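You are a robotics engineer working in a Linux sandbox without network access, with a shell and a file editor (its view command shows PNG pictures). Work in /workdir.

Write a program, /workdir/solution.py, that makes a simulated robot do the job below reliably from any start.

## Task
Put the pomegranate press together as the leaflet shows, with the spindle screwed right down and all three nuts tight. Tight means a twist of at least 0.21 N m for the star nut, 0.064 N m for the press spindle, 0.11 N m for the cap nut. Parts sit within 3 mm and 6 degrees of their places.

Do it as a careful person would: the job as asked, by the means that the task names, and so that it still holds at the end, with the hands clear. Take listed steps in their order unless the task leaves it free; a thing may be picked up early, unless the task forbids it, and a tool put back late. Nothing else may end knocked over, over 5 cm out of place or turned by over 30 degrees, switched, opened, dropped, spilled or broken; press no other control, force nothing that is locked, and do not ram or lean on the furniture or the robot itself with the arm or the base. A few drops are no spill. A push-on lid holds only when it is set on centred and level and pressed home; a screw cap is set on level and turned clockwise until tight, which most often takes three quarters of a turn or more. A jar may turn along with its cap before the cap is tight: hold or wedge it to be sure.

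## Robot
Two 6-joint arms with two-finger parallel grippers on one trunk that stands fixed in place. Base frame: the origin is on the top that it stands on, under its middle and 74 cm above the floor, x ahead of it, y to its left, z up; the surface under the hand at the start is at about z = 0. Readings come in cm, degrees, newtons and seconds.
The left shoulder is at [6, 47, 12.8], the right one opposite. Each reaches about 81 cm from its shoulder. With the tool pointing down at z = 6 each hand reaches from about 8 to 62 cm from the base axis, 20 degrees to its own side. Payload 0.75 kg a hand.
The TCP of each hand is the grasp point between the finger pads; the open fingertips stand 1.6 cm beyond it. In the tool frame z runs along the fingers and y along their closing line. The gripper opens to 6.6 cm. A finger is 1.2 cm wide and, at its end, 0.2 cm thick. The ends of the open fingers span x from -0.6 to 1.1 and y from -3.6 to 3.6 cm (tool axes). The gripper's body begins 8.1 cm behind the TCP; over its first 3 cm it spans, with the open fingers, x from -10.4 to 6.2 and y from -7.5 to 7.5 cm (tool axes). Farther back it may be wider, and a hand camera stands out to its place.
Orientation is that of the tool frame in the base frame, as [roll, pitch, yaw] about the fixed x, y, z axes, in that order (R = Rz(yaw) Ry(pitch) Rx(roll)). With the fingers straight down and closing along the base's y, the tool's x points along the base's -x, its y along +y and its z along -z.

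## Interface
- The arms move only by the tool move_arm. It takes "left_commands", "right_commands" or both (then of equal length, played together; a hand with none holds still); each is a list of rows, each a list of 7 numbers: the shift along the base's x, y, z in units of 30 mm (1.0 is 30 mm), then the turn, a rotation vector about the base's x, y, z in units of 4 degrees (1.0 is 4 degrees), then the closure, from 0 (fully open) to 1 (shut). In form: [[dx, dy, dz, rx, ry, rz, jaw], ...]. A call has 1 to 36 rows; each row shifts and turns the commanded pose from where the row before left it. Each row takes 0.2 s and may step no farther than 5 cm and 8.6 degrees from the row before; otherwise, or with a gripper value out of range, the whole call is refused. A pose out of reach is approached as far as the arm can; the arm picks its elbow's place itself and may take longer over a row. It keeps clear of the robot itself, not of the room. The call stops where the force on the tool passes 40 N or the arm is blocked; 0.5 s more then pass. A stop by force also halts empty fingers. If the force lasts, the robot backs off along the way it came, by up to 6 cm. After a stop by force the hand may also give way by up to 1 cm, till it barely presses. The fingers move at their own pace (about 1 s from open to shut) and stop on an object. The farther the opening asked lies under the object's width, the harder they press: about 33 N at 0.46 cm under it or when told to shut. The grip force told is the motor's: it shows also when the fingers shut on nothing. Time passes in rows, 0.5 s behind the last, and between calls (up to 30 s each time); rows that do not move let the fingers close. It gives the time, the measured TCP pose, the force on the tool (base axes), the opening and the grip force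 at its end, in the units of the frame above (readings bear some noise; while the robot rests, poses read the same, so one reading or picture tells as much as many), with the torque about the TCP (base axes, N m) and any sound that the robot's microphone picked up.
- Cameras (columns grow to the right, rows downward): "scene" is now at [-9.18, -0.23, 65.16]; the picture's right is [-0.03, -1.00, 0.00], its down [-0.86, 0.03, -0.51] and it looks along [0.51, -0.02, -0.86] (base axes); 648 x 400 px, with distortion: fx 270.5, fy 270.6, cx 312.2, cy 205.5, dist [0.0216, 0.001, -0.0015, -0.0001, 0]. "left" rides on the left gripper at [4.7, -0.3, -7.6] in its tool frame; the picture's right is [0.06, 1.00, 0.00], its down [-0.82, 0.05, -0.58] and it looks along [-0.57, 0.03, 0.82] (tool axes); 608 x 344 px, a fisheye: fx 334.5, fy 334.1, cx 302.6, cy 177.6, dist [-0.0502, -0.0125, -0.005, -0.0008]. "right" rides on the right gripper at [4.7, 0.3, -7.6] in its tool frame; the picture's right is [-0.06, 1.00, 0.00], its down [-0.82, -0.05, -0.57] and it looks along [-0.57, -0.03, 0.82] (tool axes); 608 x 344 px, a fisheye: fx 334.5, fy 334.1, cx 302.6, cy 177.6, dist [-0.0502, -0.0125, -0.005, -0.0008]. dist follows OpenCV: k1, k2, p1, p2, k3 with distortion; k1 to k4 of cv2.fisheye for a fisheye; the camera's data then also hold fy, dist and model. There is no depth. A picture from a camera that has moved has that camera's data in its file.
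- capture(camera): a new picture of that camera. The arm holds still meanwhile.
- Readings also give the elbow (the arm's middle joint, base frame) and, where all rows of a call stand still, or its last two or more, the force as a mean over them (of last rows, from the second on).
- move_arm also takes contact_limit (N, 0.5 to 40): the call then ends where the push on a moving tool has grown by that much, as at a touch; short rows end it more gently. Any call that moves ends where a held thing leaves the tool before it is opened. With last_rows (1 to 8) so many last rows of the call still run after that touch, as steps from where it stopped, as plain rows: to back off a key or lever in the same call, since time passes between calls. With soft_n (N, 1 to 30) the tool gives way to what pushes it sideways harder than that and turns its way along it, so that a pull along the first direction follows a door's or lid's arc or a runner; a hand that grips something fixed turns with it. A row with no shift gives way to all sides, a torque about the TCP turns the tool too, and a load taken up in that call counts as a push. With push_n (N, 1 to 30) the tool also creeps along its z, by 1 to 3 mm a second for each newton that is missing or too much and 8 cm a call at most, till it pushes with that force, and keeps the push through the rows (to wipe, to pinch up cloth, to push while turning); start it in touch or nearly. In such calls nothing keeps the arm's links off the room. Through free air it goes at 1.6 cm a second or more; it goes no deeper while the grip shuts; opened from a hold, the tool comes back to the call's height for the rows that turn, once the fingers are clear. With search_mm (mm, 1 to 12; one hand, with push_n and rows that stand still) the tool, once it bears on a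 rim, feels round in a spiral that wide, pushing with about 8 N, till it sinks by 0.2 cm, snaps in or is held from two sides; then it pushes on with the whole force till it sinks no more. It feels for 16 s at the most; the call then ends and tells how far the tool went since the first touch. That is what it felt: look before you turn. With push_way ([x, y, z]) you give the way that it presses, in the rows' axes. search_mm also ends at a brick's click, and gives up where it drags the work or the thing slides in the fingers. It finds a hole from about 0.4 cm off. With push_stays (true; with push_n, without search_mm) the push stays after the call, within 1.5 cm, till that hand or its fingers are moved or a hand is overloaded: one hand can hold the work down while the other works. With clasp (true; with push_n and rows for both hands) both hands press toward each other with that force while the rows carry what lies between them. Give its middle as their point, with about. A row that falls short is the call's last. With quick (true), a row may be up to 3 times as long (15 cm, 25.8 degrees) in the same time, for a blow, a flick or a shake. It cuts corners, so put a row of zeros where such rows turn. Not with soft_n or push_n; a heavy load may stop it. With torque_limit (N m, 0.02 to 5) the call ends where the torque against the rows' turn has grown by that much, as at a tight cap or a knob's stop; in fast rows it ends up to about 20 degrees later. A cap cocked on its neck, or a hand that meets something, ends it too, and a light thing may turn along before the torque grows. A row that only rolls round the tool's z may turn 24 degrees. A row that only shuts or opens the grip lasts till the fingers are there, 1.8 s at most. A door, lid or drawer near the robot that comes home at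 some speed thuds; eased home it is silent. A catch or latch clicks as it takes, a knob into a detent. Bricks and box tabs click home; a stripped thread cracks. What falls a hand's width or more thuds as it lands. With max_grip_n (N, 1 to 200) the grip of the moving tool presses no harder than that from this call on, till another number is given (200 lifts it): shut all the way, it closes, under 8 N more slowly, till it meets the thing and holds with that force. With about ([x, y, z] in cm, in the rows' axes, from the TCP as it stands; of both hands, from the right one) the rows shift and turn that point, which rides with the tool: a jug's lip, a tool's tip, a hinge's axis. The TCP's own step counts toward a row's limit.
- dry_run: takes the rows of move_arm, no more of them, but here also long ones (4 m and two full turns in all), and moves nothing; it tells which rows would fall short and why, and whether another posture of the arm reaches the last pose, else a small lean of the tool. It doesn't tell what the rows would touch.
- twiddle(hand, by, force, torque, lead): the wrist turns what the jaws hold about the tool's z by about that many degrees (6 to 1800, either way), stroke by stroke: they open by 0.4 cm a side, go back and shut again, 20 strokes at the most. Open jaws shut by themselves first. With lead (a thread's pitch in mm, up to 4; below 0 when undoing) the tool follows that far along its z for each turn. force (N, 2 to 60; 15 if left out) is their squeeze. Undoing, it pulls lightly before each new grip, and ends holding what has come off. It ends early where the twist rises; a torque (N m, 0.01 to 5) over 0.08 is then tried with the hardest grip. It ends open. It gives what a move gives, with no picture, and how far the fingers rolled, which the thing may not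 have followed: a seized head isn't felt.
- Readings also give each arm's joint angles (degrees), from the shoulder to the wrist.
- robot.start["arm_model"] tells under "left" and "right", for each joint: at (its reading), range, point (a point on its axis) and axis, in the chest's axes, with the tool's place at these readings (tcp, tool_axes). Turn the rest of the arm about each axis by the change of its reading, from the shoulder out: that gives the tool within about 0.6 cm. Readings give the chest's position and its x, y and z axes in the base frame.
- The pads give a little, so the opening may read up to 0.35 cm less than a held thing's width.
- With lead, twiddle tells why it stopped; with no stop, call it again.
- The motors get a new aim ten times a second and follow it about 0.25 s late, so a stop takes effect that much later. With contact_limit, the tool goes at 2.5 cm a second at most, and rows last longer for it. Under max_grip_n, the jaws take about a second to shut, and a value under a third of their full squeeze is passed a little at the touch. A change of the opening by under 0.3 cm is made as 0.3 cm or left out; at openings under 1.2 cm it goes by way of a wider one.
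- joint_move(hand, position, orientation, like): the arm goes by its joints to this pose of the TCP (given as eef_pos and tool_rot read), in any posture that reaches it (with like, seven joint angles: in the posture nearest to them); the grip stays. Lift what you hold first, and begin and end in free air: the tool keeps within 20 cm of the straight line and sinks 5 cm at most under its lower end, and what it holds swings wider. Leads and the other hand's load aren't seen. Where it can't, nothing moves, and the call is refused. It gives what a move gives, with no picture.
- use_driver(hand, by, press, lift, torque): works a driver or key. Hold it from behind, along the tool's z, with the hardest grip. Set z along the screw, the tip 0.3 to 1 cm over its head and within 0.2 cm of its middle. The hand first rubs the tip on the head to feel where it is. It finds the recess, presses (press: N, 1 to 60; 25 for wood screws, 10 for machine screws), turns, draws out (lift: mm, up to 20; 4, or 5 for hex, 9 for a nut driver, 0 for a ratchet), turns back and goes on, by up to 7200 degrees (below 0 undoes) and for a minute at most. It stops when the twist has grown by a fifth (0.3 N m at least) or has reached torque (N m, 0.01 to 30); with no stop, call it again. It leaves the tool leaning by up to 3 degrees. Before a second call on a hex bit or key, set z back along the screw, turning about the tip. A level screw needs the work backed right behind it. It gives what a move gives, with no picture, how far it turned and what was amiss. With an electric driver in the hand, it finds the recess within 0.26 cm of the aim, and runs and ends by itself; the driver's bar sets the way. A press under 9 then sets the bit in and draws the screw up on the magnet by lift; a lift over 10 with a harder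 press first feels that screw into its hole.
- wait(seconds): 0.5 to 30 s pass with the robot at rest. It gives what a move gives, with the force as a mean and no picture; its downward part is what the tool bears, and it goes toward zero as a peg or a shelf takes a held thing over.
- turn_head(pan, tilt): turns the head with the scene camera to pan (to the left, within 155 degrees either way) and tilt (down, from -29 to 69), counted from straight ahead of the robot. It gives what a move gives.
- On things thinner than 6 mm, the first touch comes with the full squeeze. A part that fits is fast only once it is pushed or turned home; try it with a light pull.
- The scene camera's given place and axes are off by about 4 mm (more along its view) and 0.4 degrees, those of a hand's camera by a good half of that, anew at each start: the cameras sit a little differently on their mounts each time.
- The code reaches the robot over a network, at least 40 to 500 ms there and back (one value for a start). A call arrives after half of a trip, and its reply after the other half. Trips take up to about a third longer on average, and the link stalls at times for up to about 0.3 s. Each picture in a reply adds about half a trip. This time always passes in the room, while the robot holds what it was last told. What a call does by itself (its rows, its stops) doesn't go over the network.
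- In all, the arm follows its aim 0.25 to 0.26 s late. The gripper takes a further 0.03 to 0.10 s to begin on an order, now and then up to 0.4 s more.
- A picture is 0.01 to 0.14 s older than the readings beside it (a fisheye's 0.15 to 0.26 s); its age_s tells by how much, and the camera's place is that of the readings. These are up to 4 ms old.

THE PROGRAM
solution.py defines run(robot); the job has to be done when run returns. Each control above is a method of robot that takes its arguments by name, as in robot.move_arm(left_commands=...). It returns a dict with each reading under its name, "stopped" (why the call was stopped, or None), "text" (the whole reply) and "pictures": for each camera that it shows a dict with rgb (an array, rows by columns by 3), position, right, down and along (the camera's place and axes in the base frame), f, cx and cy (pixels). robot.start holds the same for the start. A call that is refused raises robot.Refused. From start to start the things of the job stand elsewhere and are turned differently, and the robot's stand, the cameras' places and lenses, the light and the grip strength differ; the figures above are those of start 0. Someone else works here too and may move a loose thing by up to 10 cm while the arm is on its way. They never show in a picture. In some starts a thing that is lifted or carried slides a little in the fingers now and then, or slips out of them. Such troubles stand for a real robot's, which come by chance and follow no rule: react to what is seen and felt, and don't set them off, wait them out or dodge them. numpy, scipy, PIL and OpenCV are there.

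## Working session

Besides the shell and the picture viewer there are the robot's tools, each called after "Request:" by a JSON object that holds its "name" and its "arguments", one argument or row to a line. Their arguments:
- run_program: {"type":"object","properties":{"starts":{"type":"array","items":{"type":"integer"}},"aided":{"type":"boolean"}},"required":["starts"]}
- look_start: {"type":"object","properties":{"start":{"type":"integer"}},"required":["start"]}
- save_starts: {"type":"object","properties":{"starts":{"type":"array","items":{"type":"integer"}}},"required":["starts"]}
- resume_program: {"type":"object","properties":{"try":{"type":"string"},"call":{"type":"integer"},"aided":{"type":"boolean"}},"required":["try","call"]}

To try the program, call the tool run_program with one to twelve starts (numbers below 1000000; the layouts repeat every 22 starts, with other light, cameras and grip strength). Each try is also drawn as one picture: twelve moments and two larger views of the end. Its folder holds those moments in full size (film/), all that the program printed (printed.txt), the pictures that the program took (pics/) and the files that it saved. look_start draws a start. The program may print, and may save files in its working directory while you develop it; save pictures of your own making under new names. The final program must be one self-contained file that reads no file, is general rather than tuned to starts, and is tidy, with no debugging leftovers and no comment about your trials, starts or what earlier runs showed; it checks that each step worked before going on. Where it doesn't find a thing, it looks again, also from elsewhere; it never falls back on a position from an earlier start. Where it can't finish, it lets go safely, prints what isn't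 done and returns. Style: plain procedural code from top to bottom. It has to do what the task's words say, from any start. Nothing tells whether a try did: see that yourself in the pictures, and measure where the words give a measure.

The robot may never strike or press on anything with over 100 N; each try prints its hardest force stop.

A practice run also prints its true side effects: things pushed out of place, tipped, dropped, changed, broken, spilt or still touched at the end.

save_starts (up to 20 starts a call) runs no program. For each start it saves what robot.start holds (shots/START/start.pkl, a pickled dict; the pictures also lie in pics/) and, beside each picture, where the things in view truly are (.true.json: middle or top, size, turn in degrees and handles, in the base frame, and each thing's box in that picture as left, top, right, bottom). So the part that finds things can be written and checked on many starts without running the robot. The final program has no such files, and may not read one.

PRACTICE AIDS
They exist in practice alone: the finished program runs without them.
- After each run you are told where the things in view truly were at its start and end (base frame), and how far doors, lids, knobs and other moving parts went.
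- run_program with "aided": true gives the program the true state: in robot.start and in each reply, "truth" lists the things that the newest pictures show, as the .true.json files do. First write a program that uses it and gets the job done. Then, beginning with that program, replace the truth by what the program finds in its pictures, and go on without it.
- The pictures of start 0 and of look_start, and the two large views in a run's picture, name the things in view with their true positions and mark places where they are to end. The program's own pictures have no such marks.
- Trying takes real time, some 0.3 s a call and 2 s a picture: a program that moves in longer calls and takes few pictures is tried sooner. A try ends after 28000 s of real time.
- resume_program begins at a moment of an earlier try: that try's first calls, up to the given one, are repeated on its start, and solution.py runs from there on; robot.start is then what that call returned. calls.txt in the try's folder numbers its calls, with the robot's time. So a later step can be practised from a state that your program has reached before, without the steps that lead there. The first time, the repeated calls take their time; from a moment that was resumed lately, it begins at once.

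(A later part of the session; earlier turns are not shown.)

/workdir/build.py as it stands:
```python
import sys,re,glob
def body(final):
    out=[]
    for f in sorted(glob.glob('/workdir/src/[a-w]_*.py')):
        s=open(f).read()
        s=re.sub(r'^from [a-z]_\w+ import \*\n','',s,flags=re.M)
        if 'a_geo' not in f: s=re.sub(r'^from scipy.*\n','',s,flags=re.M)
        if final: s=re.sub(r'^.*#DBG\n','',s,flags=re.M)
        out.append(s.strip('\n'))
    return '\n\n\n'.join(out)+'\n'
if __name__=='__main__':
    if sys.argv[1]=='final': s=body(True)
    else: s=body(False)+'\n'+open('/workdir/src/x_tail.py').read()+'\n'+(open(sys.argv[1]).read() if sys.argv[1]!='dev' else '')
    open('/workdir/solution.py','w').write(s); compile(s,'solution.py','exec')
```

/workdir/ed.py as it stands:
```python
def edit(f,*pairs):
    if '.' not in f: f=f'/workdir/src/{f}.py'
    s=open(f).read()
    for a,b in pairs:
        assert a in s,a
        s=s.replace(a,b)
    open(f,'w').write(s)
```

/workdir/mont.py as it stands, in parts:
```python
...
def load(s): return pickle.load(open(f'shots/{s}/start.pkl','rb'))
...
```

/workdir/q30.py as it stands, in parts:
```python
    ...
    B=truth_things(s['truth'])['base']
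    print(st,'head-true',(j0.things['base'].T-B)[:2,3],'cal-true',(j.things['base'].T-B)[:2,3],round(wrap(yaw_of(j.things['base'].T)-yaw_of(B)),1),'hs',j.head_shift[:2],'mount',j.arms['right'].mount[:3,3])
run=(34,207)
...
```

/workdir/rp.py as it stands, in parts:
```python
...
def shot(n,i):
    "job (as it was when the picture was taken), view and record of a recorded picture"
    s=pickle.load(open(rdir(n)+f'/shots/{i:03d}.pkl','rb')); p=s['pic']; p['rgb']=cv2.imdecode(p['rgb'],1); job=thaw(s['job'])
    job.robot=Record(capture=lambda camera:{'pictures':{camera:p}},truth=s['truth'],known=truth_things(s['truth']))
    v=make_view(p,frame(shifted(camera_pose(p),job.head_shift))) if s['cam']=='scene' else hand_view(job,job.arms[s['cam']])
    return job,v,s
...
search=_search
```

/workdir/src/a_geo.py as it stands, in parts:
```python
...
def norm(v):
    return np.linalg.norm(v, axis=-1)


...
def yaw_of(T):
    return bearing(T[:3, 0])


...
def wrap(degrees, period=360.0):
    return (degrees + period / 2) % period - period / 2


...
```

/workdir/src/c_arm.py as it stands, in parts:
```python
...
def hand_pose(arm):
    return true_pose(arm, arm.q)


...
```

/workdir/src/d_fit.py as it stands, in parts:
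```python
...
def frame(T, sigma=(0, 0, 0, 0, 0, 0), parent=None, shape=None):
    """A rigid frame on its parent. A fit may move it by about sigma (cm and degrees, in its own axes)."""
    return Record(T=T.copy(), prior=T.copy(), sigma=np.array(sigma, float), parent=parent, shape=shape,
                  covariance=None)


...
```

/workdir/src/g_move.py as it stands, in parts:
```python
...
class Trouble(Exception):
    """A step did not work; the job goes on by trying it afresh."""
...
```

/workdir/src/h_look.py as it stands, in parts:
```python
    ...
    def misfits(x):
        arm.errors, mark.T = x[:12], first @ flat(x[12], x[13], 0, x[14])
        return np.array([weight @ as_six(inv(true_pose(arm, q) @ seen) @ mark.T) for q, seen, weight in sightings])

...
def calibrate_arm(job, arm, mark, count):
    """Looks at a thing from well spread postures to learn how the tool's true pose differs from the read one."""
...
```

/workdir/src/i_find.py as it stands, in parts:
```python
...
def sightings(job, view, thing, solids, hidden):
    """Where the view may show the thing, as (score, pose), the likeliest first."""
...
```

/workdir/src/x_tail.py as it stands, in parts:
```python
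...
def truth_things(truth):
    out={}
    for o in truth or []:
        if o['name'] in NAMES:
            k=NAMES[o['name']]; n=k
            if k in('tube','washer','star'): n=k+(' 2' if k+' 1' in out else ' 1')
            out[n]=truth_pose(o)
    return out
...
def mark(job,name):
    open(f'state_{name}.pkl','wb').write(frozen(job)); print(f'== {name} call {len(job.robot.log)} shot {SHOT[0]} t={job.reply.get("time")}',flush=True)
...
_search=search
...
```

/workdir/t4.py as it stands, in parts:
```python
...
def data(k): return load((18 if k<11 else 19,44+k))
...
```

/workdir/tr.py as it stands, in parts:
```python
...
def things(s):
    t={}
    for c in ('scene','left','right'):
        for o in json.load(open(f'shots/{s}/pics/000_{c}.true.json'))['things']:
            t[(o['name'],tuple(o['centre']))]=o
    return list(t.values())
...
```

View /workdir/v/o.png

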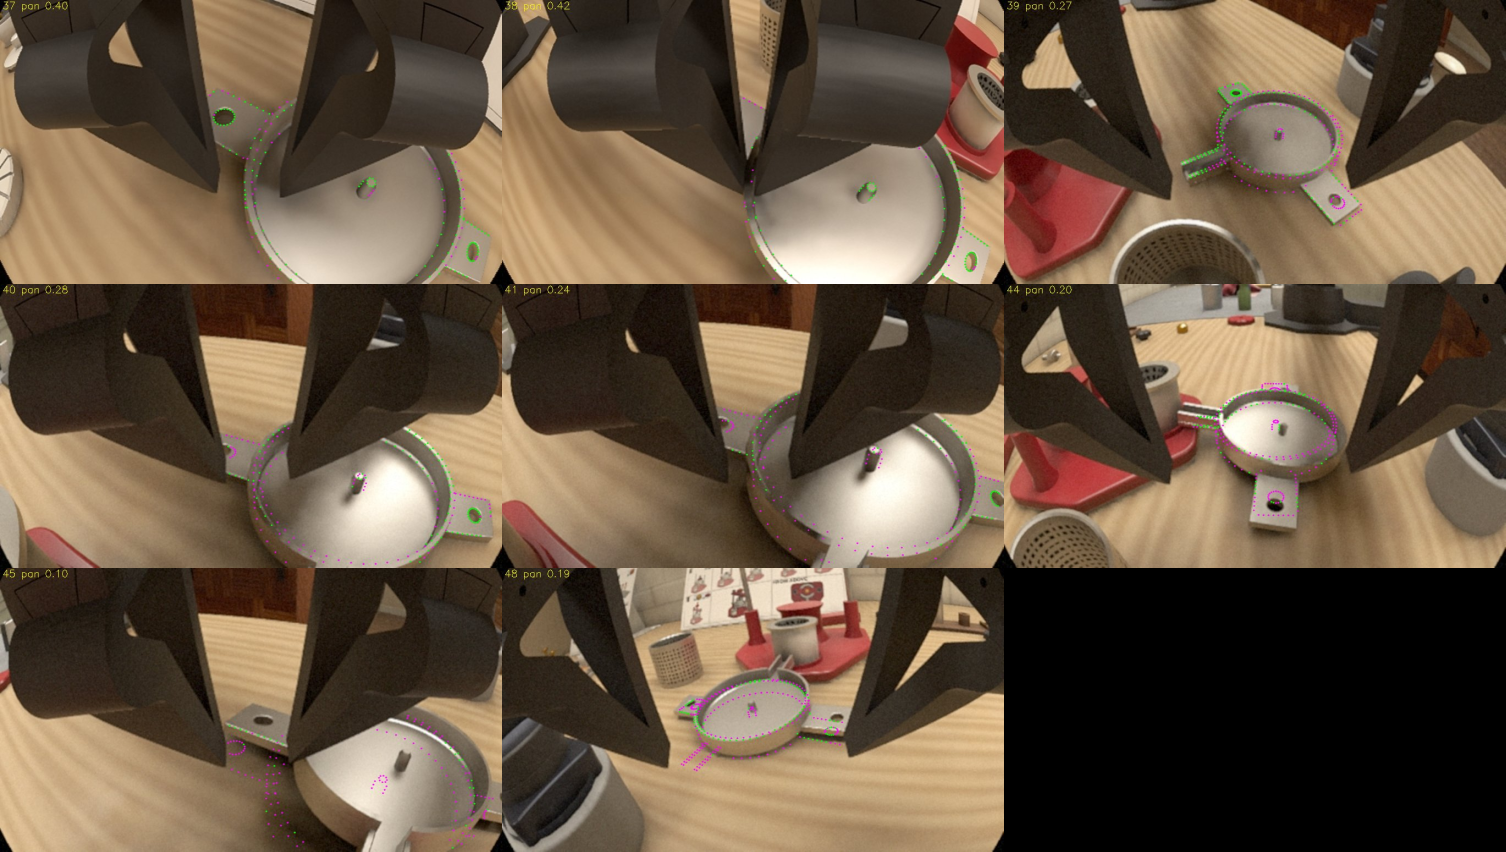

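```bash
cd /workdir && for d in runs/02[0-9]_start* runs/03[024]_start*; do grep -A1 -hE "slipped out" $d/log.txt 2>/dev/null | grep -v '^--' | paste - - | sed "s#^#$d #" | cut -c1-210; done | sed 's/Trouble: the //; s/slipped out of the fingers.//' ; ls -d runs/02[0-9]_start* runs/03[024]_start* | wc -l; grep -hE "^DROP" runs/031_*/log.txt | cut -c1-150 | sort -k2,3 | head -120
```

```text
runs/020_start17 Trouble: washer 2 	  !! 654 move_arm None ['heard: thud']
runs/020_start4 Trouble: pan 	  survey {'disc': np.float64(0.85), 'star 1': np.float64(0.6), 'star 2': np.float64(0.53), 'cap': np.float64(0.53), 'grip': np.float64(0.59), 'basket': n
runs/021_start66 Trouble: spindle 	  survey {'grip': 0.52, 'cap': 0.61} ['spindle']
runs/023_start103 Trouble: tube 1 	  survey {'tube 1': 0.3, 'star 1': 0.64, 'star 2': 0.61, 'grip': 0.47, 'cap': 0.57} []
runs/023_start109 Trouble: pan 	  survey {'star 1': 0.45, 'star 2': 0.44, 'plunger': 0.52, 'basket': 0.52, 'disc': 0.57, 'cap': 0.59, 'grip': 0.7} ['pan']
runs/023_start93 Trouble: spindle 	  survey {'cap': 0.49, 'grip': 0.62} ['spindle']
runs/023_start95 Trouble: disc 	  survey {'disc': 0.54, 'star 2': 0.63, 'star 1': 0.61, 'grip': 0.47, 'cap': 0.51, 'basket': 0.52, 'plunger': 0.66} []
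runs/027_start110 cup 	  survey {'disc': 0.89, 'catcher': 0.98, 'star 1': 0.56, 'star 2': 0.49, 'cap': 0.47, 'basket': 0.47, 'grip': 0.5, 'plunger': 0.53} []
runs/027_start110 pan 	  survey {'disc': 0.47, 'star 2': 0.42, 'star 1': 0.36, 'plunger': 0.39, 'basket': 0.44, 'cap': 0.53, 'grip': 0.58} []
runs/027_start113 cup 	  survey {'cup': 0.26, 'disc': 0.85, 'catcher': 0.82, 'star 2': 0.7, 'star 1': 0.68, 'plunger': 0.55, 'basket': 0.56, 'cap': 0.59, 'grip': 0.62} []
runs/027_start122 cup 	  survey {'catcher': 0.97, 'disc': 0.84, 'cup': 0.35, 'star 1': 0.55, 'star 2': 0.54, 'cap': 0.4, 'basket': 0.47, 'plunger': 0.57, 'grip': 0.59} []
runs/027_start124 bar 	  survey {'star 2': 0.37, 'star 1': 0.56, 'cap': 0.59, 'grip': 0.63} []
runs/030_start135 spindle 	  ? call 743 shot 149 t 1768.6 est [ 58.41 -18.32   0.  ] [([60.2, -26.5, 1.3], 90)]
runs/030_start142 disc 	  ? call 223 shot 55 t 511.2 est [13.11  4.99  0.  ] [([13.2, 4.8, 0.0], 0)]
runs/032_start165 tube 2 	  ? call 381 shot 91 t 817.7 est [ 47.16 -34.4    0.  ] [([35.8, -10.7, 6.6], 0), ([47.6, -35.2, 0.8], 0)]
runs/032_start166 pan 	  ? call 133 shot 37 t 298.3 est [31.62 18.15  0.  ] [([38.6, 11.5, 0.0], 0)]
runs/032_start168 disc 	  ? call 214 shot 59 t 507.7 est [13.82 -9.21  0.  ] [([14.4, -9.8, 0.0], 0)]
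runs/032_start173 washer 1 	  ? call 666 shot 139 t 1883.5 est [19.86 -6.17 18.19] [([21.2, -6.6, 19.3], 90), ([41.4, -44.9, 1.6], 0)]
runs/034_start216 pan 	  ? call 162 shot 41 t 388.8 est [16.44 -2.81  0.  ] [([13.3, -0.6, 0.0], 0)]
78
DROP bar tilt at release 29 [24.82 -2.61 11.2 ] shot 72 None
DROP bar tilt at release 40 [ 29.57 -40.03  12.38] shot 75 ([32.8, -40.4, 0.9], 180, -109.0)
DROP bar tilt at release 60 [ 14.95 -11.53  11.25] shot 62 None
DROP bar tilt at release 60 [ 9.81 -6.79 11.07] shot 63 ([8.6, 5.0, 2.0], 7, -87.0)
DROP bar tilt at release 65 [ 31.78 -48.36   9.58] shot 77 ([27.7, -52.9, 1.1], 1, -126.0)
DROP bar tilt at release 74 [ 10.72 -10.22  10.4 ] shot 62 ([16.3, -8.3, 2.1], 12, 16.0)
DROP bar tilt at release 74 [ 12.46 -12.85  11.78] shot 73 ([9.4, -7.3, 3.3], 22, -64.0)
DROP bar tilt at release 74 [ 16.91 -11.18  12.36] shot 61 ([19.9, -2.9, 0.9], 0, 92.0)
DROP bar tilt at release 74 [ 33.72 -23.26  12.19] shot 66 ([37.2, -14.9, 2.3], 0, 69.0)
DROP bar tilt at release 74 [ 38.85 -36.84  11.19] shot 79 ([42.8, -31.4, 0.9], 0, -128.0)
DROP bar tilt at release 75 [ 10.66 -12.83  11.56] shot 63 ([8.6, -2.6, 0.9], 0, 98.0)
DROP basket tilt at release 1 [11.23 12.66  1.55] shot 50 None
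DROP basket tilt at release 60 [ 19.37 -10.73   7.85] shot 56 ([15.7, -8.7, 2.8], 0, -86.0)
DROP basket tilt at release 60 [ 30.18 -28.22   9.81] shot 49 ([34.9, -31.7, 3.1], 90, -4.0)
DROP basket tilt at release 65 [ 40.28 -37.33  11.15] shot 52 ([37.9, -45.0, 3.1], 90, 142.0)
DROP basket tilt at release 66 [11.12 -5.11  9.83] shot 58 ([14.1, -3.7, 2.8], 0, 105.0)
DROP basket tilt at release 74 [  9.46 -18.46   9.56] shot 42 ([6.4, -22.0, 3.1], 90, -63.0)
DROP basket tilt at release 74 [ 12.64 -17.51   9.91] shot 46 ([15.8, -22.3, 2.8], 0, -172.0)
DROP basket tilt at release 74 [ 35.01 -32.74  11.36] shot 50 None
DROP basket tilt at release 75 [ 36.58 -23.38  11.5 ] shot 59 ([44.8, -14.3, 3.1], 90, 110.0)
DROP basket tilt at release 75 [ 40.03 -30.15  11.4 ] shot 49 ([34.3, -29.2, 2.8], 0, 54.0)
DROP basket tilt at release 84 [ 21.6  -19.96  12.56] shot 54 ([22.9, -24.8, 2.8], 0, 33.0)
DROP basket tilt at release 84 [10.5  -1.91 12.99] shot 58 ([16.1, -1.7, 2.8], 0, 134.0)
DROP cap tilt at release 60 [ 34.54 -25.42  10.79] shot 28 None
DROP cap tilt at release 64 [ 38.65 -29.52   9.33] shot 30 None
DROP cap tilt at release 65 [ 39.51 -26.94   8.81] shot 29 ([34.0, -30.4, 0.9], 0, 156.0)
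DROP cap tilt at release 65 [ 40.3  -34.73  10.68] shot 30 ([35.9, -30.5, 1.0], 142, -103.0)
DROP cap tilt at release 74 [ 34.4  -25.93  10.06] shot 24 ([36.8, -31.3, 1.1], 87, 14.0)
DROP cap tilt at release 75 [  9.36 -10.46  10.85] shot 28 None
DROP cap tilt at release 75 [ 10.41 -11.67   9.9 ] shot 24 None
DROP cap tilt at release 84 [ 18.22 -14.79   9.59] shot 17 ([15.0, -19.6, 1.1], 87, 171.0)
DROP catcher tilt at release 59 [ 37.86 -42.95  10.9 ] shot 45 ([38.7, -43.6, 1.0], 0, -19.0)
DROP catcher tilt at release 60 [ 15.27 -10.92  11.47] shot 46 None
DROP catcher tilt at release 61 [ 19.79 -12.27   9.  ] shot 42 ([18.8, -12.8, 1.9], 56, -69.0)
DROP catcher tilt at release 65 [  9.18 -15.44  12.6 ] shot 42 ([9.4, -16.8, 1.0], 0, 30.0)
DROP catcher tilt at release 65 [ 31.69 -36.42  10.36] shot 35 ([30.9, -35.6, 1.0], 0, 126.0)
DROP catcher tilt at release 75 [ 19.4  -27.52  11.28] shot 46 ([20.3, -28.5, 1.0], 0, 16.0)
DROP catcher tilt at release 75 [ 37.36 -31.94   9.19] shot 42 None
DROP catcher tilt at release 84 [ 35.81 -26.08  10.52] shot 38 ([36.7, -21.3, 1.0], 0, 50.0)
DROP catcher tilt at release 85 [ 15.67 -17.4   12.29] shot 39 ([21.4, -15.3, 2.4], 0, -53.0)
DROP catcher tilt at release 95 [ 21.34 -16.12  10.9 ] shot 44 ([23.0, -19.2, 1.0], 0, 74.0)
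DROP cup tilt at release 106 [ 31.21 -12.72  10.07] shot 43 ([38.2, -11.5, 2.0], 0, -51.0)
DROP cup tilt at release 60 [  8.34 -10.47   9.36] shot 31 ([6.6, -10.0, 2.0], 0, 149.0)
DROP cup tilt at release 60 [ 11.12 -13.73   8.62] shot 39 ([13.5, -13.5, 2.1], 3, 158.0)
DROP cup tilt at release 65 [ 20.43 -15.41  11.2 ] shot 28 ([20.1, -14.3, 2.0], 0, 23.0)
DROP cup tilt at release 74 [  9.71 -15.81  10.64] shot 35 ([18.9, -20.9, 2.0], 180, 29.0)
DROP cup tilt at release 74 [ 25.45 -27.15   9.43] shot 32 ([32.0, -35.2, 2.0], 180, 177.0)
DROP cup tilt at release 75 [ 25.51 -16.53  11.02] shot 37 ([27.6, -20.9, 2.8], 155, -52.0)
DROP cup tilt at release 75 [ 28.21 -22.92  11.54] shot 38 ([17.0, -19.1, 2.0], 180, 61.0)
DROP cup tilt at release 75 [ 36.59 -32.59   8.69] shot 38 None
DROP cup tilt at release 85 [ 17.68 -11.25  11.81] shot 35 ([7.4, -15.6, 2.0], 180, 174.0)
DROP cup tilt at release 85 [ 26.68 -23.3   11.36] shot 39 ([20.5, -20.7, 3.0], 145, -59.0)
DROP cup tilt at release 85 [ 32.93 -29.47   9.81] shot 32 ([31.4, -36.0, 2.0], 180, 90.0)
DROP disc tilt at release 60 [  9.68 -13.13  11.13] shot 53 ([2.6, -15.6, 0.6], 180, 73.0)
DROP disc tilt at release 60 [ 10.27 -16.56  11.07] shot 58 None
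DROP disc tilt at release 75 [ 21.62 -10.48  10.3 ] shot 72 ([17.4, -9.7, 0.6], 0, -95.0)
DROP grip tilt at release 59 [ 41.17 -34.29   9.84] shot 70 ([39.4, -29.7, 0.6], 0, 24.0)
DROP grip tilt at release 59 [11.36 -4.15  9.7 ] shot 56 ([8.5, 1.0, 0.6], 0, 107.0)
DROP grip tilt at release 65 [11.76 -5.64 10.16] shot 68 ([14.9, -3.4, 0.6], 0, 81.0)
DROP grip tilt at release 68 [17.11  1.75  8.72] shot 56 ([14.7, 3.8, 0.6], 0, -102.0)
DROP grip tilt at release 75 [ 35.64 -29.58  12.31] shot 66 ([37.3, -26.5, 0.6], 0, -22.0)
DROP grip tilt at release 77 [ 12.05 -19.    12.06] shot 65 ([12.5, -16.6, 0.6], 0, -55.0)
DROP grip tilt at release 93 [ 41.5  -47.08  11.98] shot 63 ([41.4, -50.6, 0.6], 0, 59.0)
DROP plunger tilt at release 104 [ 37.   -33.53  14.13] shot 46 None
DROP plunger tilt at release 38 [ 28.76 -23.77   8.  ] shot 52 ([22.1, -20.0, 1.8], 110, -110.0)
DROP plunger tilt at release 60 [ 28.53 -14.95   8.47] shot 51 ([32.4, -15.3, 2.9], 0, 145.0)
DROP plunger tilt at release 65 [22.12 -2.1  10.68] shot 49 ([22.6, -1.9, 2.9], 0, -177.0)
DROP plunger tilt at release 75 [ 16.44 -11.5    9.86] shot 45 ([19.5, -9.2, 2.9], 0, -116.0)
DROP plunger tilt at release 75 [ 41.95 -48.61  10.78] shot 51 ([36.3, -44.0, 1.8], 110, -135.0)
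DROP plunger tilt at release 84 [17.79 -7.44 12.5 ] shot 42 ([25.5, -5.1, 1.8], 110, -175.0)
DROP star 1 tilt at release 59 [ 19.55 -12.65  11.46] shot 24 ([23.0, -18.3, 0.9], 180, 29.0)
DROP star 1 tilt at release 59 [ 28.71 -15.56  11.37] shot 36 ([35.7, -20.3, 0.9], 180, 55.0)
DROP star 1 tilt at release 64 [ 12.34 -11.48  11.35] shot 32 ([7.9, -7.6, 0.9], 180, -176.0)
DROP star 1 tilt at release 65 [ 38.12 -30.96  10.09] shot 28 ([35.2, -25.2, 1.0], 176, -153.0)
DROP star 1 tilt at release 65 [ 39.18 -30.88  11.51] shot 34 None
DROP star 1 tilt at release 75 [ 16.79 -12.71  11.81] shot 31 ([16.9, -11.2, 0.9], 0, 104.0)
DROP star 1 tilt at release 75 [ 21.29 -19.22  10.82] shot 32 ([27.7, -21.6, 0.9], 0, 79.0)
DROP star 1 tilt at release 75 [ 34.86 -25.63   8.65] shot 25 ([35.5, -25.0, 0.9], 0, -158.0)
DROP star 1 tilt at release 75 [10.93 -9.78  9.78] shot 25 ([12.2, -7.2, 0.9], 0, 5.0)
DROP star 1 tilt at release 85 [ 30.23 -22.54  11.66] shot 21 ([30.1, -22.1, 1.2], 42, -153.0)
DROP star 1 tilt at release 85 [ 41.18 -47.2   12.09] shot 28 ([42.5, -43.9, 0.9], 180, -135.0)
DROP star 2 tilt at release 50 [ 43.71 -33.17  10.6 ] shot 65 ([55.4, -36.5, 0.9], 0, -100.0)
DROP star 2 tilt at release 60 [ 34.76 -28.91  11.31] shot 49 ([39.6, -31.1, 1.7], 180, 135.0)
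DROP star 2 tilt at release 64 [ 39.2  -35.3    9.45] shot 56 ([39.9, -35.4, 0.9], 0, -131.0)
DROP star 2 tilt at release 65 [ 37.79 -34.95  11.22] shot 59 ([42.6, -36.9, 1.7], 180, -117.0)
DROP star 2 tilt at release 74 [ 17.2  -12.41  12.14] shot 54 ([7.9, -7.6, 0.9], 180, -176.0)
DROP star 2 tilt at release 75 [ 34.78 -27.34  11.7 ] shot 61 ([36.6, -28.9, 0.9], 0, 77.0)
DROP star 2 tilt at release 75 [ 41.55 -26.31  10.54] shot 63 ([42.5, -24.6, 1.2], 42, 174.0)
DROP star 2 tilt at release 85 [ 38.57 -32.22   9.46] shot 54 None
DROP washer 1 tilt at release 0 [ 10.04 -10.43   4.64] shot 16 ([9.8, -10.2, 0.1], 0, 18.0)
DROP washer 1 tilt at release 0 [ 14.54 -13.47   6.13] shot 18 ([15.2, -13.9, 0.1], 0, 20.0)
DROP washer 1 tilt at release 1 [ 12.95 -11.97   5.38] shot 16 ([13.7, -12.3, 0.1], 0, -41.0)
DROP washer 1 tilt at release 1 [ 14.33 -10.54   5.8 ] shot 16 ([15.2, -10.8, 0.1], 0, 169.0)
DROP washer 1 tilt at release 1 [ 26.32 -18.04   2.98] shot 20 ([25.3, -16.8, 0.1], 0, -13.0)
DROP washer 1 tilt at release 1 [ 32.43 -26.94   3.46] shot 16 ([32.2, -26.4, 0.1], 0, 175.0)
DROP washer 1 tilt at release 1 [ 38.49 -31.42   5.48] shot 18 ([38.9, -31.9, 0.1], 0, 170.0)
DROP washer 1 tilt at release 10 [ 33.91 -24.07   5.63] shot 19 ([33.9, -24.2, 0.1], 0, 11.0)
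DROP washer 1 tilt at release 11 [ 38.75 -31.32   4.24] shot 16 ([38.6, -30.9, 0.1], 0, 99.0)
DROP washer 1 tilt at release 20 [ 11.41 -11.97   5.16] shot 16 ([10.4, -11.7, 0.1], 0, -74.0)
DROP washer 1 tilt at release 20 [ 41.29 -39.09   5.1 ] shot 15 ([41.7, -39.2, 0.1], 0, -110.0)
```

```bash
cd /workdir && python - <<'E'
from ed import edit
edit('h_look',
('''def solve_errors(arm, mark, sightings):
    """Joint offsets and gains, and the mark's place, that explain all sightings of it. Gives each one's misfit."""
    first = mark.T

''','''def solve_errors(arm, mark, first, sightings):
    """Joint offsets and gains, and a place of the mark near its first, that explain the sightings. Gives their misfits."""

'''),
("spread = np.r_[0.7, 0.7, 0.7, 2, 2.5, 4, np.full(6, 0.8), 1, 1, 3]","spread = np.r_[2.5, 0.7, 0.7, 2.5, 2.5, 4, np.full(6, 0.8), 0.8, 0.8, 3]"),
("    sightings, visited = [], [arm.q]\n","    sightings, visited, first = [], [arm.q], mark.T\n"),
('''        first = len(sightings) < 2
        if search(view, seen, [seen] + carried, [], 4.5 if first else 2, range(-12, 13, 4) if first else (-2, 2)) > 0.3:''',
'''        early = len(sightings) < 2
        if search(view, seen, [seen] + carried, [], 4.5 if early else 2, range(-12, 13, 4) if early else (-2, 2)) > 0.3:'''),
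("misfits = solve_errors(arm, mark, sightings)","misfits = solve_errors(arm, mark, first, sightings)"))
E
cat > q31.py <<'E'
exec(open('rp.py').read())
_hv=hand_view
def replay(run,ids,side='right',markname='base'):
    job=shot(run,ids[0])[0]; arm=job.arms[side]; it=iter(ids); G=globals()
    def hv(job,arm):
        G['hand_view']=_hv; j,v,s=shot(run,next(it)); G['hand_view']=hv; arm.q=j.arms[side].q; arm.hand.T=hand_pose(arm); v.camera=frame(arm.hand.T@arm.mount); return v
    G.update(hand_view=hv,travel=lambda *a:None,set_gap=lambda *a:None)
    m=job.things[markname]; B0=m.T; calibrate_arm(job,arm,m,len(ids)); G['hand_view']=_hv
    return job,B0
for st in eval(sys.argv[1]):
    run=(34,st); job,B0=replay(run,range(4,11)); B=truth_things(shot(run,0)[2]['truth'])['base']; b=job.things['base'].T
    print(st,'cal-head',(b-B0)[:2,3],round(wrap(yaw_of(b)-yaw_of(B0)),1),'cal-true',(b-B)[:2,3],round(wrap(yaw_of(b)-yaw_of(B)),1))
E
(python q31.py '[198,199,201,203,205,207]' > v/a.txt 2>&1 & python q31.py '[210,211,213,214,216,218]' > v/b.txt 2>&1; wait); cat v/a.txt v/b.txt
```

```text
  calibrated right [1.08 0.57 1.71 1.44 1.31 2.24 0.91] [ 1.58 -0.23  0.59 -2.01 -0.89 -1.04 -0.05 -0.06 -0.18  0.05 -0.12 -0.07]
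198 cal-head [ 0.11 -0.29] 0.3 cal-true [-0.61  0.21] 0.9
  calibrated right [1.9  1.44 1.77 0.79 2.71 1.6  1.8 ] [ 1.04 -0.24  0.04 -2.26 -0.34 -2.93  0.23 -0.19 -0.35 -0.07 -0.53  0.06]
199 cal-head [ 0.12 -0.17] 1.1 cal-true [-0.15 -0.08] 0.1
Traceback (most recent call last):
  File "/workdir/q31.py", line 11, in <module>
    run=(34,st); job,B0=replay(run,range(4,11)); B=truth_things(shot(run,0)[2]['truth'])['base']; b=job.things['base'].T
                        ~~~~~~^^^^^^^^^^^^^^^^^
  File "/workdir/q31.py", line 8, in replay
    m=job.things[markname]; B0=m.T; calibrate_arm(job,arm,m,len(ids)); G['hand_view']=_hv
                                    ~~~~~~~~~~~~~^^^^^^^^^^^^^^^^^^^^
  File "<string>", line 1181, in calibrate_arm
  File "/workdir/q31.py", line 6, in hv
    G['hand_view']=_hv; j,v,s=shot(run,next(it)); G['hand_view']=hv; arm.q=j.arms[side].q; arm.hand.T=hand_pose(arm); v.camera=frame(arm.hand.T@arm.mount); return v
                                       ~~~~^^^^
StopIteration
Traceback (most recent call last):
  File "/workdir/q31.py", line 11, in <module>
    run=(34,st); job,B0=replay(run,range(4,11)); B=truth_things(shot(run,0)[2]['truth'])['base']; b=job.things['base'].T
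                        ~~~~~~^^^^^^^^^^^^^^^^^
  File "/workdir/q31.py", line 8, in replay
    m=job.things[markname]; B0=m.T; calibrate_arm(job,arm,m,len(ids)); G['hand_view']=_hv
                                    ~~~~~~~~~~~~~^^^^^^^^^^^^^^^^^^^^
  File "<string>", line 1181, in calibrate_arm
  File "/workdir/q31.py", line 6, in hv
    G['hand_view']=_hv; j,v,s=shot(run,next(it)); G['hand_view']=hv; arm.q=j.arms[side].q; arm.hand.T=hand_pose(arm); v.camera=frame(arm.hand.T@arm.mount); return v
                                       ~~~~^^^^
StopIteration
```

```bash
cd /workdir && python - <<'E'
s=open('q31.py').read()
s=s.replace("G.update(hand_view=hv,travel=lambda *a:None,","left=[len(ids)]\n    def tv(*a):\n        left[0]-=1\n        if left[0]<0: raise Trouble('')\n    def se(*a):\n        m=_search(*a); print(round(m,2),end=' '); return m\n    G.update(search=se,hand_view=hv,travel=tv,")
open('q31.py','w').write(s)
E
(python q31.py '[198,199,201,203,205,207]' > v/a.txt 2>&1 & python q31.py '[210,211,213,214,216,218]' > v/b.txt 2>&1; wait); cat v/a.txt v/b.txt
```

```text
0.47 0.42 0.47 0.43 0.38 0.39 0.52   calibrated right [1.08 0.57 1.71 1.44 1.31 2.24 0.91] [ 1.58 -0.23  0.59 -2.01 -0.89 -1.04 -0.05 -0.06 -0.18  0.05 -0.12 -0.07]
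198 cal-head [ 0.11 -0.29] 0.3 cal-true [-0.61  0.21] 0.9
0.54 0.45 0.46 0.46 0.4 0.44 0.46   calibrated right [1.9  1.44 1.77 0.79 2.71 1.6  1.8 ] [ 1.04 -0.24  0.04 -2.26 -0.34 -2.93  0.23 -0.19 -0.35 -0.07 -0.53  0.06]
199 cal-head [ 0.12 -0.17] 1.1 cal-true [-0.15 -0.08] 0.1
0.3 0.27 0.46 0.5 0.45 0.42 0.46   calibrated right [0.85 1.5  2.81 2.42 1.13] [ 0.4  -0.38  0.14 -0.09 -1.8   4.74 -0.7   0.11 -0.06 -0.46 -0.17 -0.18]
201 cal-head [-0.23 -0.36] 0.3 cal-true [0.44 0.14] 0.1
0.3 0.37 0.44 0.46 0.43 0.41 0.46   calibrated right [2.78 2.11 1.31 1.49 2.04 1.  ] [-0.01  0.08 -0.29 -1.2   2.45 -2.43 -0.35  0.01 -0.11 -0.33 -0.02 -0.22]
203 cal-head [-0.69 -0.61] -1.3 cal-true [-0.33 -0.33] -0.7
0.52 0.46 0.53 0.47 0.49 0.45 0.45   calibrated right [1.36 1.57 0.68 2.26 1.33 2.55 1.19] [-0.39 -0.31  0.05  0.27 -1.92  3.09 -0.16 -0.03 -0.18  0.23 -0.07 -0.1 ]
205 cal-head [-0.3  -0.36] 1.6 cal-true [ 0.92 -0.15] -0.3
0.44 0.52 0.48 0.51 0.44 0.5 0.43   calibrated right [4.61 1.66 2.33 1.79 1.25 1.54 1.59] [-3.17 -0.53 -0.29  3.57  2.83 -0.42  1.    0.62  0.58 -0.22 -0.09 -0.15]
207 cal-head [0.07 0.32] 1.7 cal-true [ 0.14 -0.52] -1.0
0.26 0.26 0.42 0.45 0.38 0.42 0.49   calibrated right [1.27 1.23 1.93 2.25 0.89] [-0.61 -0.19  0.02 -2.37  1.96 -2.24  0.11 -0.06 -0.13 -0.4  -0.03 -0.17]
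210 cal-head [-0.8 -0.6] -0.5 cal-true [ 0.21 -0.96] -1.1
0.5 0.48 0.47 0.39 0.45 0.46 0.45   calibrated right [1.03 0.89 1.71 1.08 1.51 2.53 1.99] [-1.06 -0.11 -0.25 -0.2   2.06 -0.17  0.19  0.22  0.2  -0.49  0.2  -0.09]
211 cal-head [-0.45 -0.35] 0.3 cal-true [ 0.13 -0.56] -0.9
0.42 0.43 0.48 0.44 0.39 0.42 0.38   calibrated right [1.51 1.2  0.92 1.18 2.2  2.16 1.09] [ 1.1   0.02 -0.14 -2.33 -0.69 -0.94 -0.05  0.13 -0.18 -0.32  0.19 -0.02]
213 cal-head [-0.06 -0.5 ] 0.9 cal-true [ 0.13 -0.1 ] -0.0
0.5 0.55 0.45 0.51 0.47 0.46 0.43   calibrated right [1.27 0.42 1.32 1.33 2.26 0.93 1.6 ] [ 0.71 -0.13 -0.11 -0.45 -0.2   5.7   0.01  0.01 -0.2  -0.07 -0.21 -0.07]
214 cal-head [0.17 0.25] -1.1 cal-true [-0.2   0.27] 0.7
0.48 0.4 0.48 0.42 0.41 0.45 0.41   calibrated right [1.99 1.3  1.25 2.59 1.43 1.28 2.94] [ 0.28 -0.02  0.11 -1.48  0.4  -1.14 -0.17 -0.02 -0.2  -0.09 -0.2  -0.11]
216 cal-head [-0.12  0.06] -2.2 cal-true [-0.02 -0.2 ] -0.7
0.17 0.3 0.5 0.47 0.41 0.41 0.45   calibrated right [4.91 1.13 1.34 1.31 2.13 1.05] [ 1.61 -0.2   0.18 -6.02  0.    0.07  0.46 -0.15 -0.44 -0.81 -0.35 -0.22]
218 cal-head [-0.31 -0.67] -0.3 cal-true [ 0.05 -0.51] -0.2
```

```bash
cd /workdir && head -14 runs/034_start201/log.txt | cut -c1-200; cat > q32.py <<'E'
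import pickle,glob,sys,numpy as np
# moves of loose things between consecutive pictures while not held
for d in sorted(glob.glob('runs/03[024]_start*'))+sorted(glob.glob('runs/027_start*')):
    last={}; out=[]
    for f in sorted(glob.glob(d+'/shots/*.pkl')):
        s=pickle.load(open(f,'rb'))
        for o in s['truth'] or []:
            if o['name']=='press base':
                c=np.array(o['centre'][:2]); 
                if 'b' in last and np.linalg.norm(c-last['b'])>1.0: out.append((f[-7:-4],s['call'],(c-last['b']).round(1).tolist(),round(o['yaw']-last['y'])))
                last['b']=c; last['y']=o['yaw']
    L=open(d+'/log.txt').read()
    if out: print(d[5:],out,'DRAG'*L.count('dragged'),[l.split()[1]+l.split()[-3] for l in L.split('\n') if l.startswith('== plunger')])
E
python q32.py
```

```text
  survey {'cup': 0.35, 'disc': 0.56, 'catcher': 0.56, 'cap': 0.31, 'plunger': 0.34, 'basket': 0.36, 'grip': 0.39, 'star 1': 0.42, 'star 2': 0.42} ['spindle']
  calibrated right [1.64 2.11 2.37 3.22 1.54 1.33 1.96] [-0.01 -0.32  0.16 -0.34 -1.78  4.84 -0.06 -0.07 -0.21 -0.17 -0.37 -0.07]
  sweep ['spindle'] {}
  sweep ['spindle'] {'spindle': 0.14}
  spindle 0.81 [ 64.07 -29.04   1.3 ] -125
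== ready call 44 shot 15 t=126.3
  grasp 3.0
  look 0.04 0.1 [-2.   -1.3   0.01] 0
Trouble: the cup is not where it was seen.
  ? call 46 shot 16 t 131.9 est [ 48.06 -20.72  -0.  ] [([53.4, -21.7, 0.0], 0)]
  survey {'cup': 0.36, 'disc': 0.83, 'catcher': 0.83, 'star 1': 0.64, 'star 2': 0.63, 'cap': 0.48, 'plunger': 0.52, 'basket': 0.53, 'grip': 0.56} []
  grasp 3.0
  look 0.4 0.66 [-0.61 -0.17  0.02] 0
  look 0.34 0.9 [ 0.    0.01 -0.01] 0
030_start144 [('072', 304, [-3.0, -2.2], 23)] DRAG ['plungershot']
032_start163 [('105', 456, [2.5, 2.4], -17)]  ['plungershot']
032_start166 [('077', 313, [-3.0, -2.3], 24)] DRAG ['plungershot']
032_start167 [('083', 367, [-1.0, -1.0], 9)] DRAG ['plungershot']
032_start169 [('083', 360, [-1.7, -3.1], 3)] DRAG ['plungershot']
032_start170 [('082', 363, [-2.2, -4.9], 12)] DRAG ['plungershot']
032_start172 [('076', 327, [-1.1, -3.6], 8)] DRAG ['plungershot']
032_start173 [('079', 353, [-1.1, -0.3], 9)]  ['plungershot']
032_start174 [('090', 349, [-6.4, -2.5], -21)] DRAG ['plungershot']
034_start201 [('141', 565, [3.1, 2.9], 2)]  ['plungershot']
034_start205 [('075', 299, [-1.2, -0.4], 8)] DRAG ['plungershot']
034_start210 [('077', 311, [-3.0, -2.2], 23)] DRAG ['plungershot']
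034_start211 [('080', 344, [-1.1, -1.0], 9)] DRAG ['plungershot']
034_start213 [('079', 321, [-1.7, -3.0], 4)] DRAG ['plungershot']
034_start214 [('080', 325, [-1.7, -4.6], 7)] DRAG ['plungershot']
034_start218 [('078', 326, [-6.0, -1.7], -11)] DRAG ['plungershot']
027_start110 [('042', 158, [0.2, -8.3], -21), ('043', 161, [1.5, 0.3], -10), ('044', 171, [0.2, -1.7], 9)]  []
027_start122 [('076', 346, [-3.2, -2.0], 25)] DRAG ['plungershot']
```

```bash
cd /workdir && for d in runs/03[024]_start*; do grep -A1 -hE "not where it was seen" $d/log.txt | grep -v '^--' | paste - - | python3 -c "
import sys,re,numpy as np
out=[]
for l in sys.stdin:
    m=re.search(r'the (.*?) is not.*call (\d+).*est \[(.*?)\] (.*)',l)
    if not m: continue
    e=np.array(m[3].split(),float); T=eval(m[4]); d=min([np.linalg.norm(np.array(p)[:2]-e[:2]) for p,_ in T]+[99])
    out.append(f'{m[1]}@{m[2]}:{d:.1f}')
if out: print('$d'[5:],out[:5])
"; done; python - <<'E'
import pickle
L=pickle.load(open('/workdir/runs/034_start201/data.pkl','rb'))['log']
for i in (555,556,557,558,559): print(i+1,L[i][2]['time'],L[i][2]['right_ft_torque'],L[i][2]['text'][-150:].replace('\n',' | '))
E
ls runs/034_start201/ runs/034_start201/film | tr '\n' ' '
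```

```text
030_start132 ['catcher@75:6.2']
030_start134 ['cap@904:7.8']
030_start135 ['disc@202:6.1']
030_start138 ['cup@42:8.6']
030_start141 ['disc@152:6.4', 'washer 1@684:19.8']
032_start166 ['cap@936:6.5']
032_start167 ['basket@251:8.7']
032_start168 ['pan@127:6.6']
032_start169 ['star 2@712:17.9', 'star 2@717:17.9', 'star 2@798:17.9', 'star 2@803:17.9']
032_start170 ['cup@39:7.4']
032_start172 ['star 1@547:8.4']
032_start173 ['bar@437:4.7', 'washer 1@712:7.3', 'washer 1@750:5.8', 'washer 1@841:7.3', 'washer 1@878:5.8']
032_start174 ['spindle@743:4.2', 'spindle@987:4.2', 'spindle@1012:4.3', 'spindle@1037:4.2', 'spindle@1055:4.3']
032_start175 ['disc@188:7.8']
034_start199 ['star 1@511:6.0', 'grip@854:5.8']
034_start201 ['cup@46:5.4']
034_start207 ['cup@39:1.0', 'cup@82:1.6', 'cup@121:1.4', 'cup@160:1.5']
034_start216 ['pan@177:1.8', 'pan@186:1.1', 'pan@194:0.6', 'pan@248:0.3', 'pan@273:0.7']
034_start218 ['bar@411:6.2']
556 1206.5 [-0.03, -0.01, 0.04] l's z of: [20.0, -320.0] | chest position: [0.01, 0.0, 12.8] | chest axes: [[1.0, 0.0, 0.0], [0.0, 1.0, 0.0], [0.0, 0.0, 1.0]] | head pan, tilt: [0.0, 56.0]
557 1207.7 [0.0, 0.01, 0.04] l's z of: [20.0, -320.0] | chest position: [0.01, 0.0, 12.8] | chest axes: [[1.0, 0.0, 0.0], [0.0, 1.0, 0.0], [0.0, 0.0, 1.0]] | head pan, tilt: [0.0, 56.0]
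558 1211.1 [-0.01, -0.1, -0.01] l's z of: [320.0, -20.0] | chest position: [0.01, 0.0, 12.8] | chest axes: [[1.0, 0.0, 0.0], [0.0, 1.0, 0.0], [0.0, 0.0, 1.0]] | head pan, tilt: [0.0, 56.0]
559 1214.5 [0.08, 0.0, 0.0] l's z of: [320.0, -20.0] | chest position: [0.01, 0.0, 12.8] | chest axes: [[1.0, 0.0, 0.0], [0.0, 1.0, 0.0], [0.0, 0.0, 1.0]] | head pan, tilt: [0.0, 56.0]
560 1216.1 [0.01, 0.05, 0.01] l's z of: [320.0, -20.0] | chest position: [0.01, 0.0, 12.8] | chest axes: [[1.0, 0.0, 0.0], [0.0, 1.0, 0.0], [0.0, 0.0, 1.0]] | head pan, tilt: [0.0, 56.0]
runs/034_start201/: calls.txt data.pkl film film.png fits log.txt pics printed.txt shots solution.py state_bar.pkl state_basket.pkl state_catcher.pkl state_cup.pkl state_disc.pkl state_pan.pkl state_plunger.pkl state_ready.pkl state_t46.pkl state_t560.pkl state_t570.pkl state_t577.pkl state_t584.pkl state_t591.pkl state_t598.pkl state_t605.pkl state_t612.pkl state_tube 1.pkl state_tube 2.pkl state_washer 1.pkl state_washer 2.pkl  runs/034_start201/film: 00_0s.png 01_61s.png 02_110s.png 03_183s.png 04_276s.png 05_425s.png 06_586s.png 07_862s.png 08_1014s.png 09_1232s.png 10_1297s.png 11_1380s.png 
```

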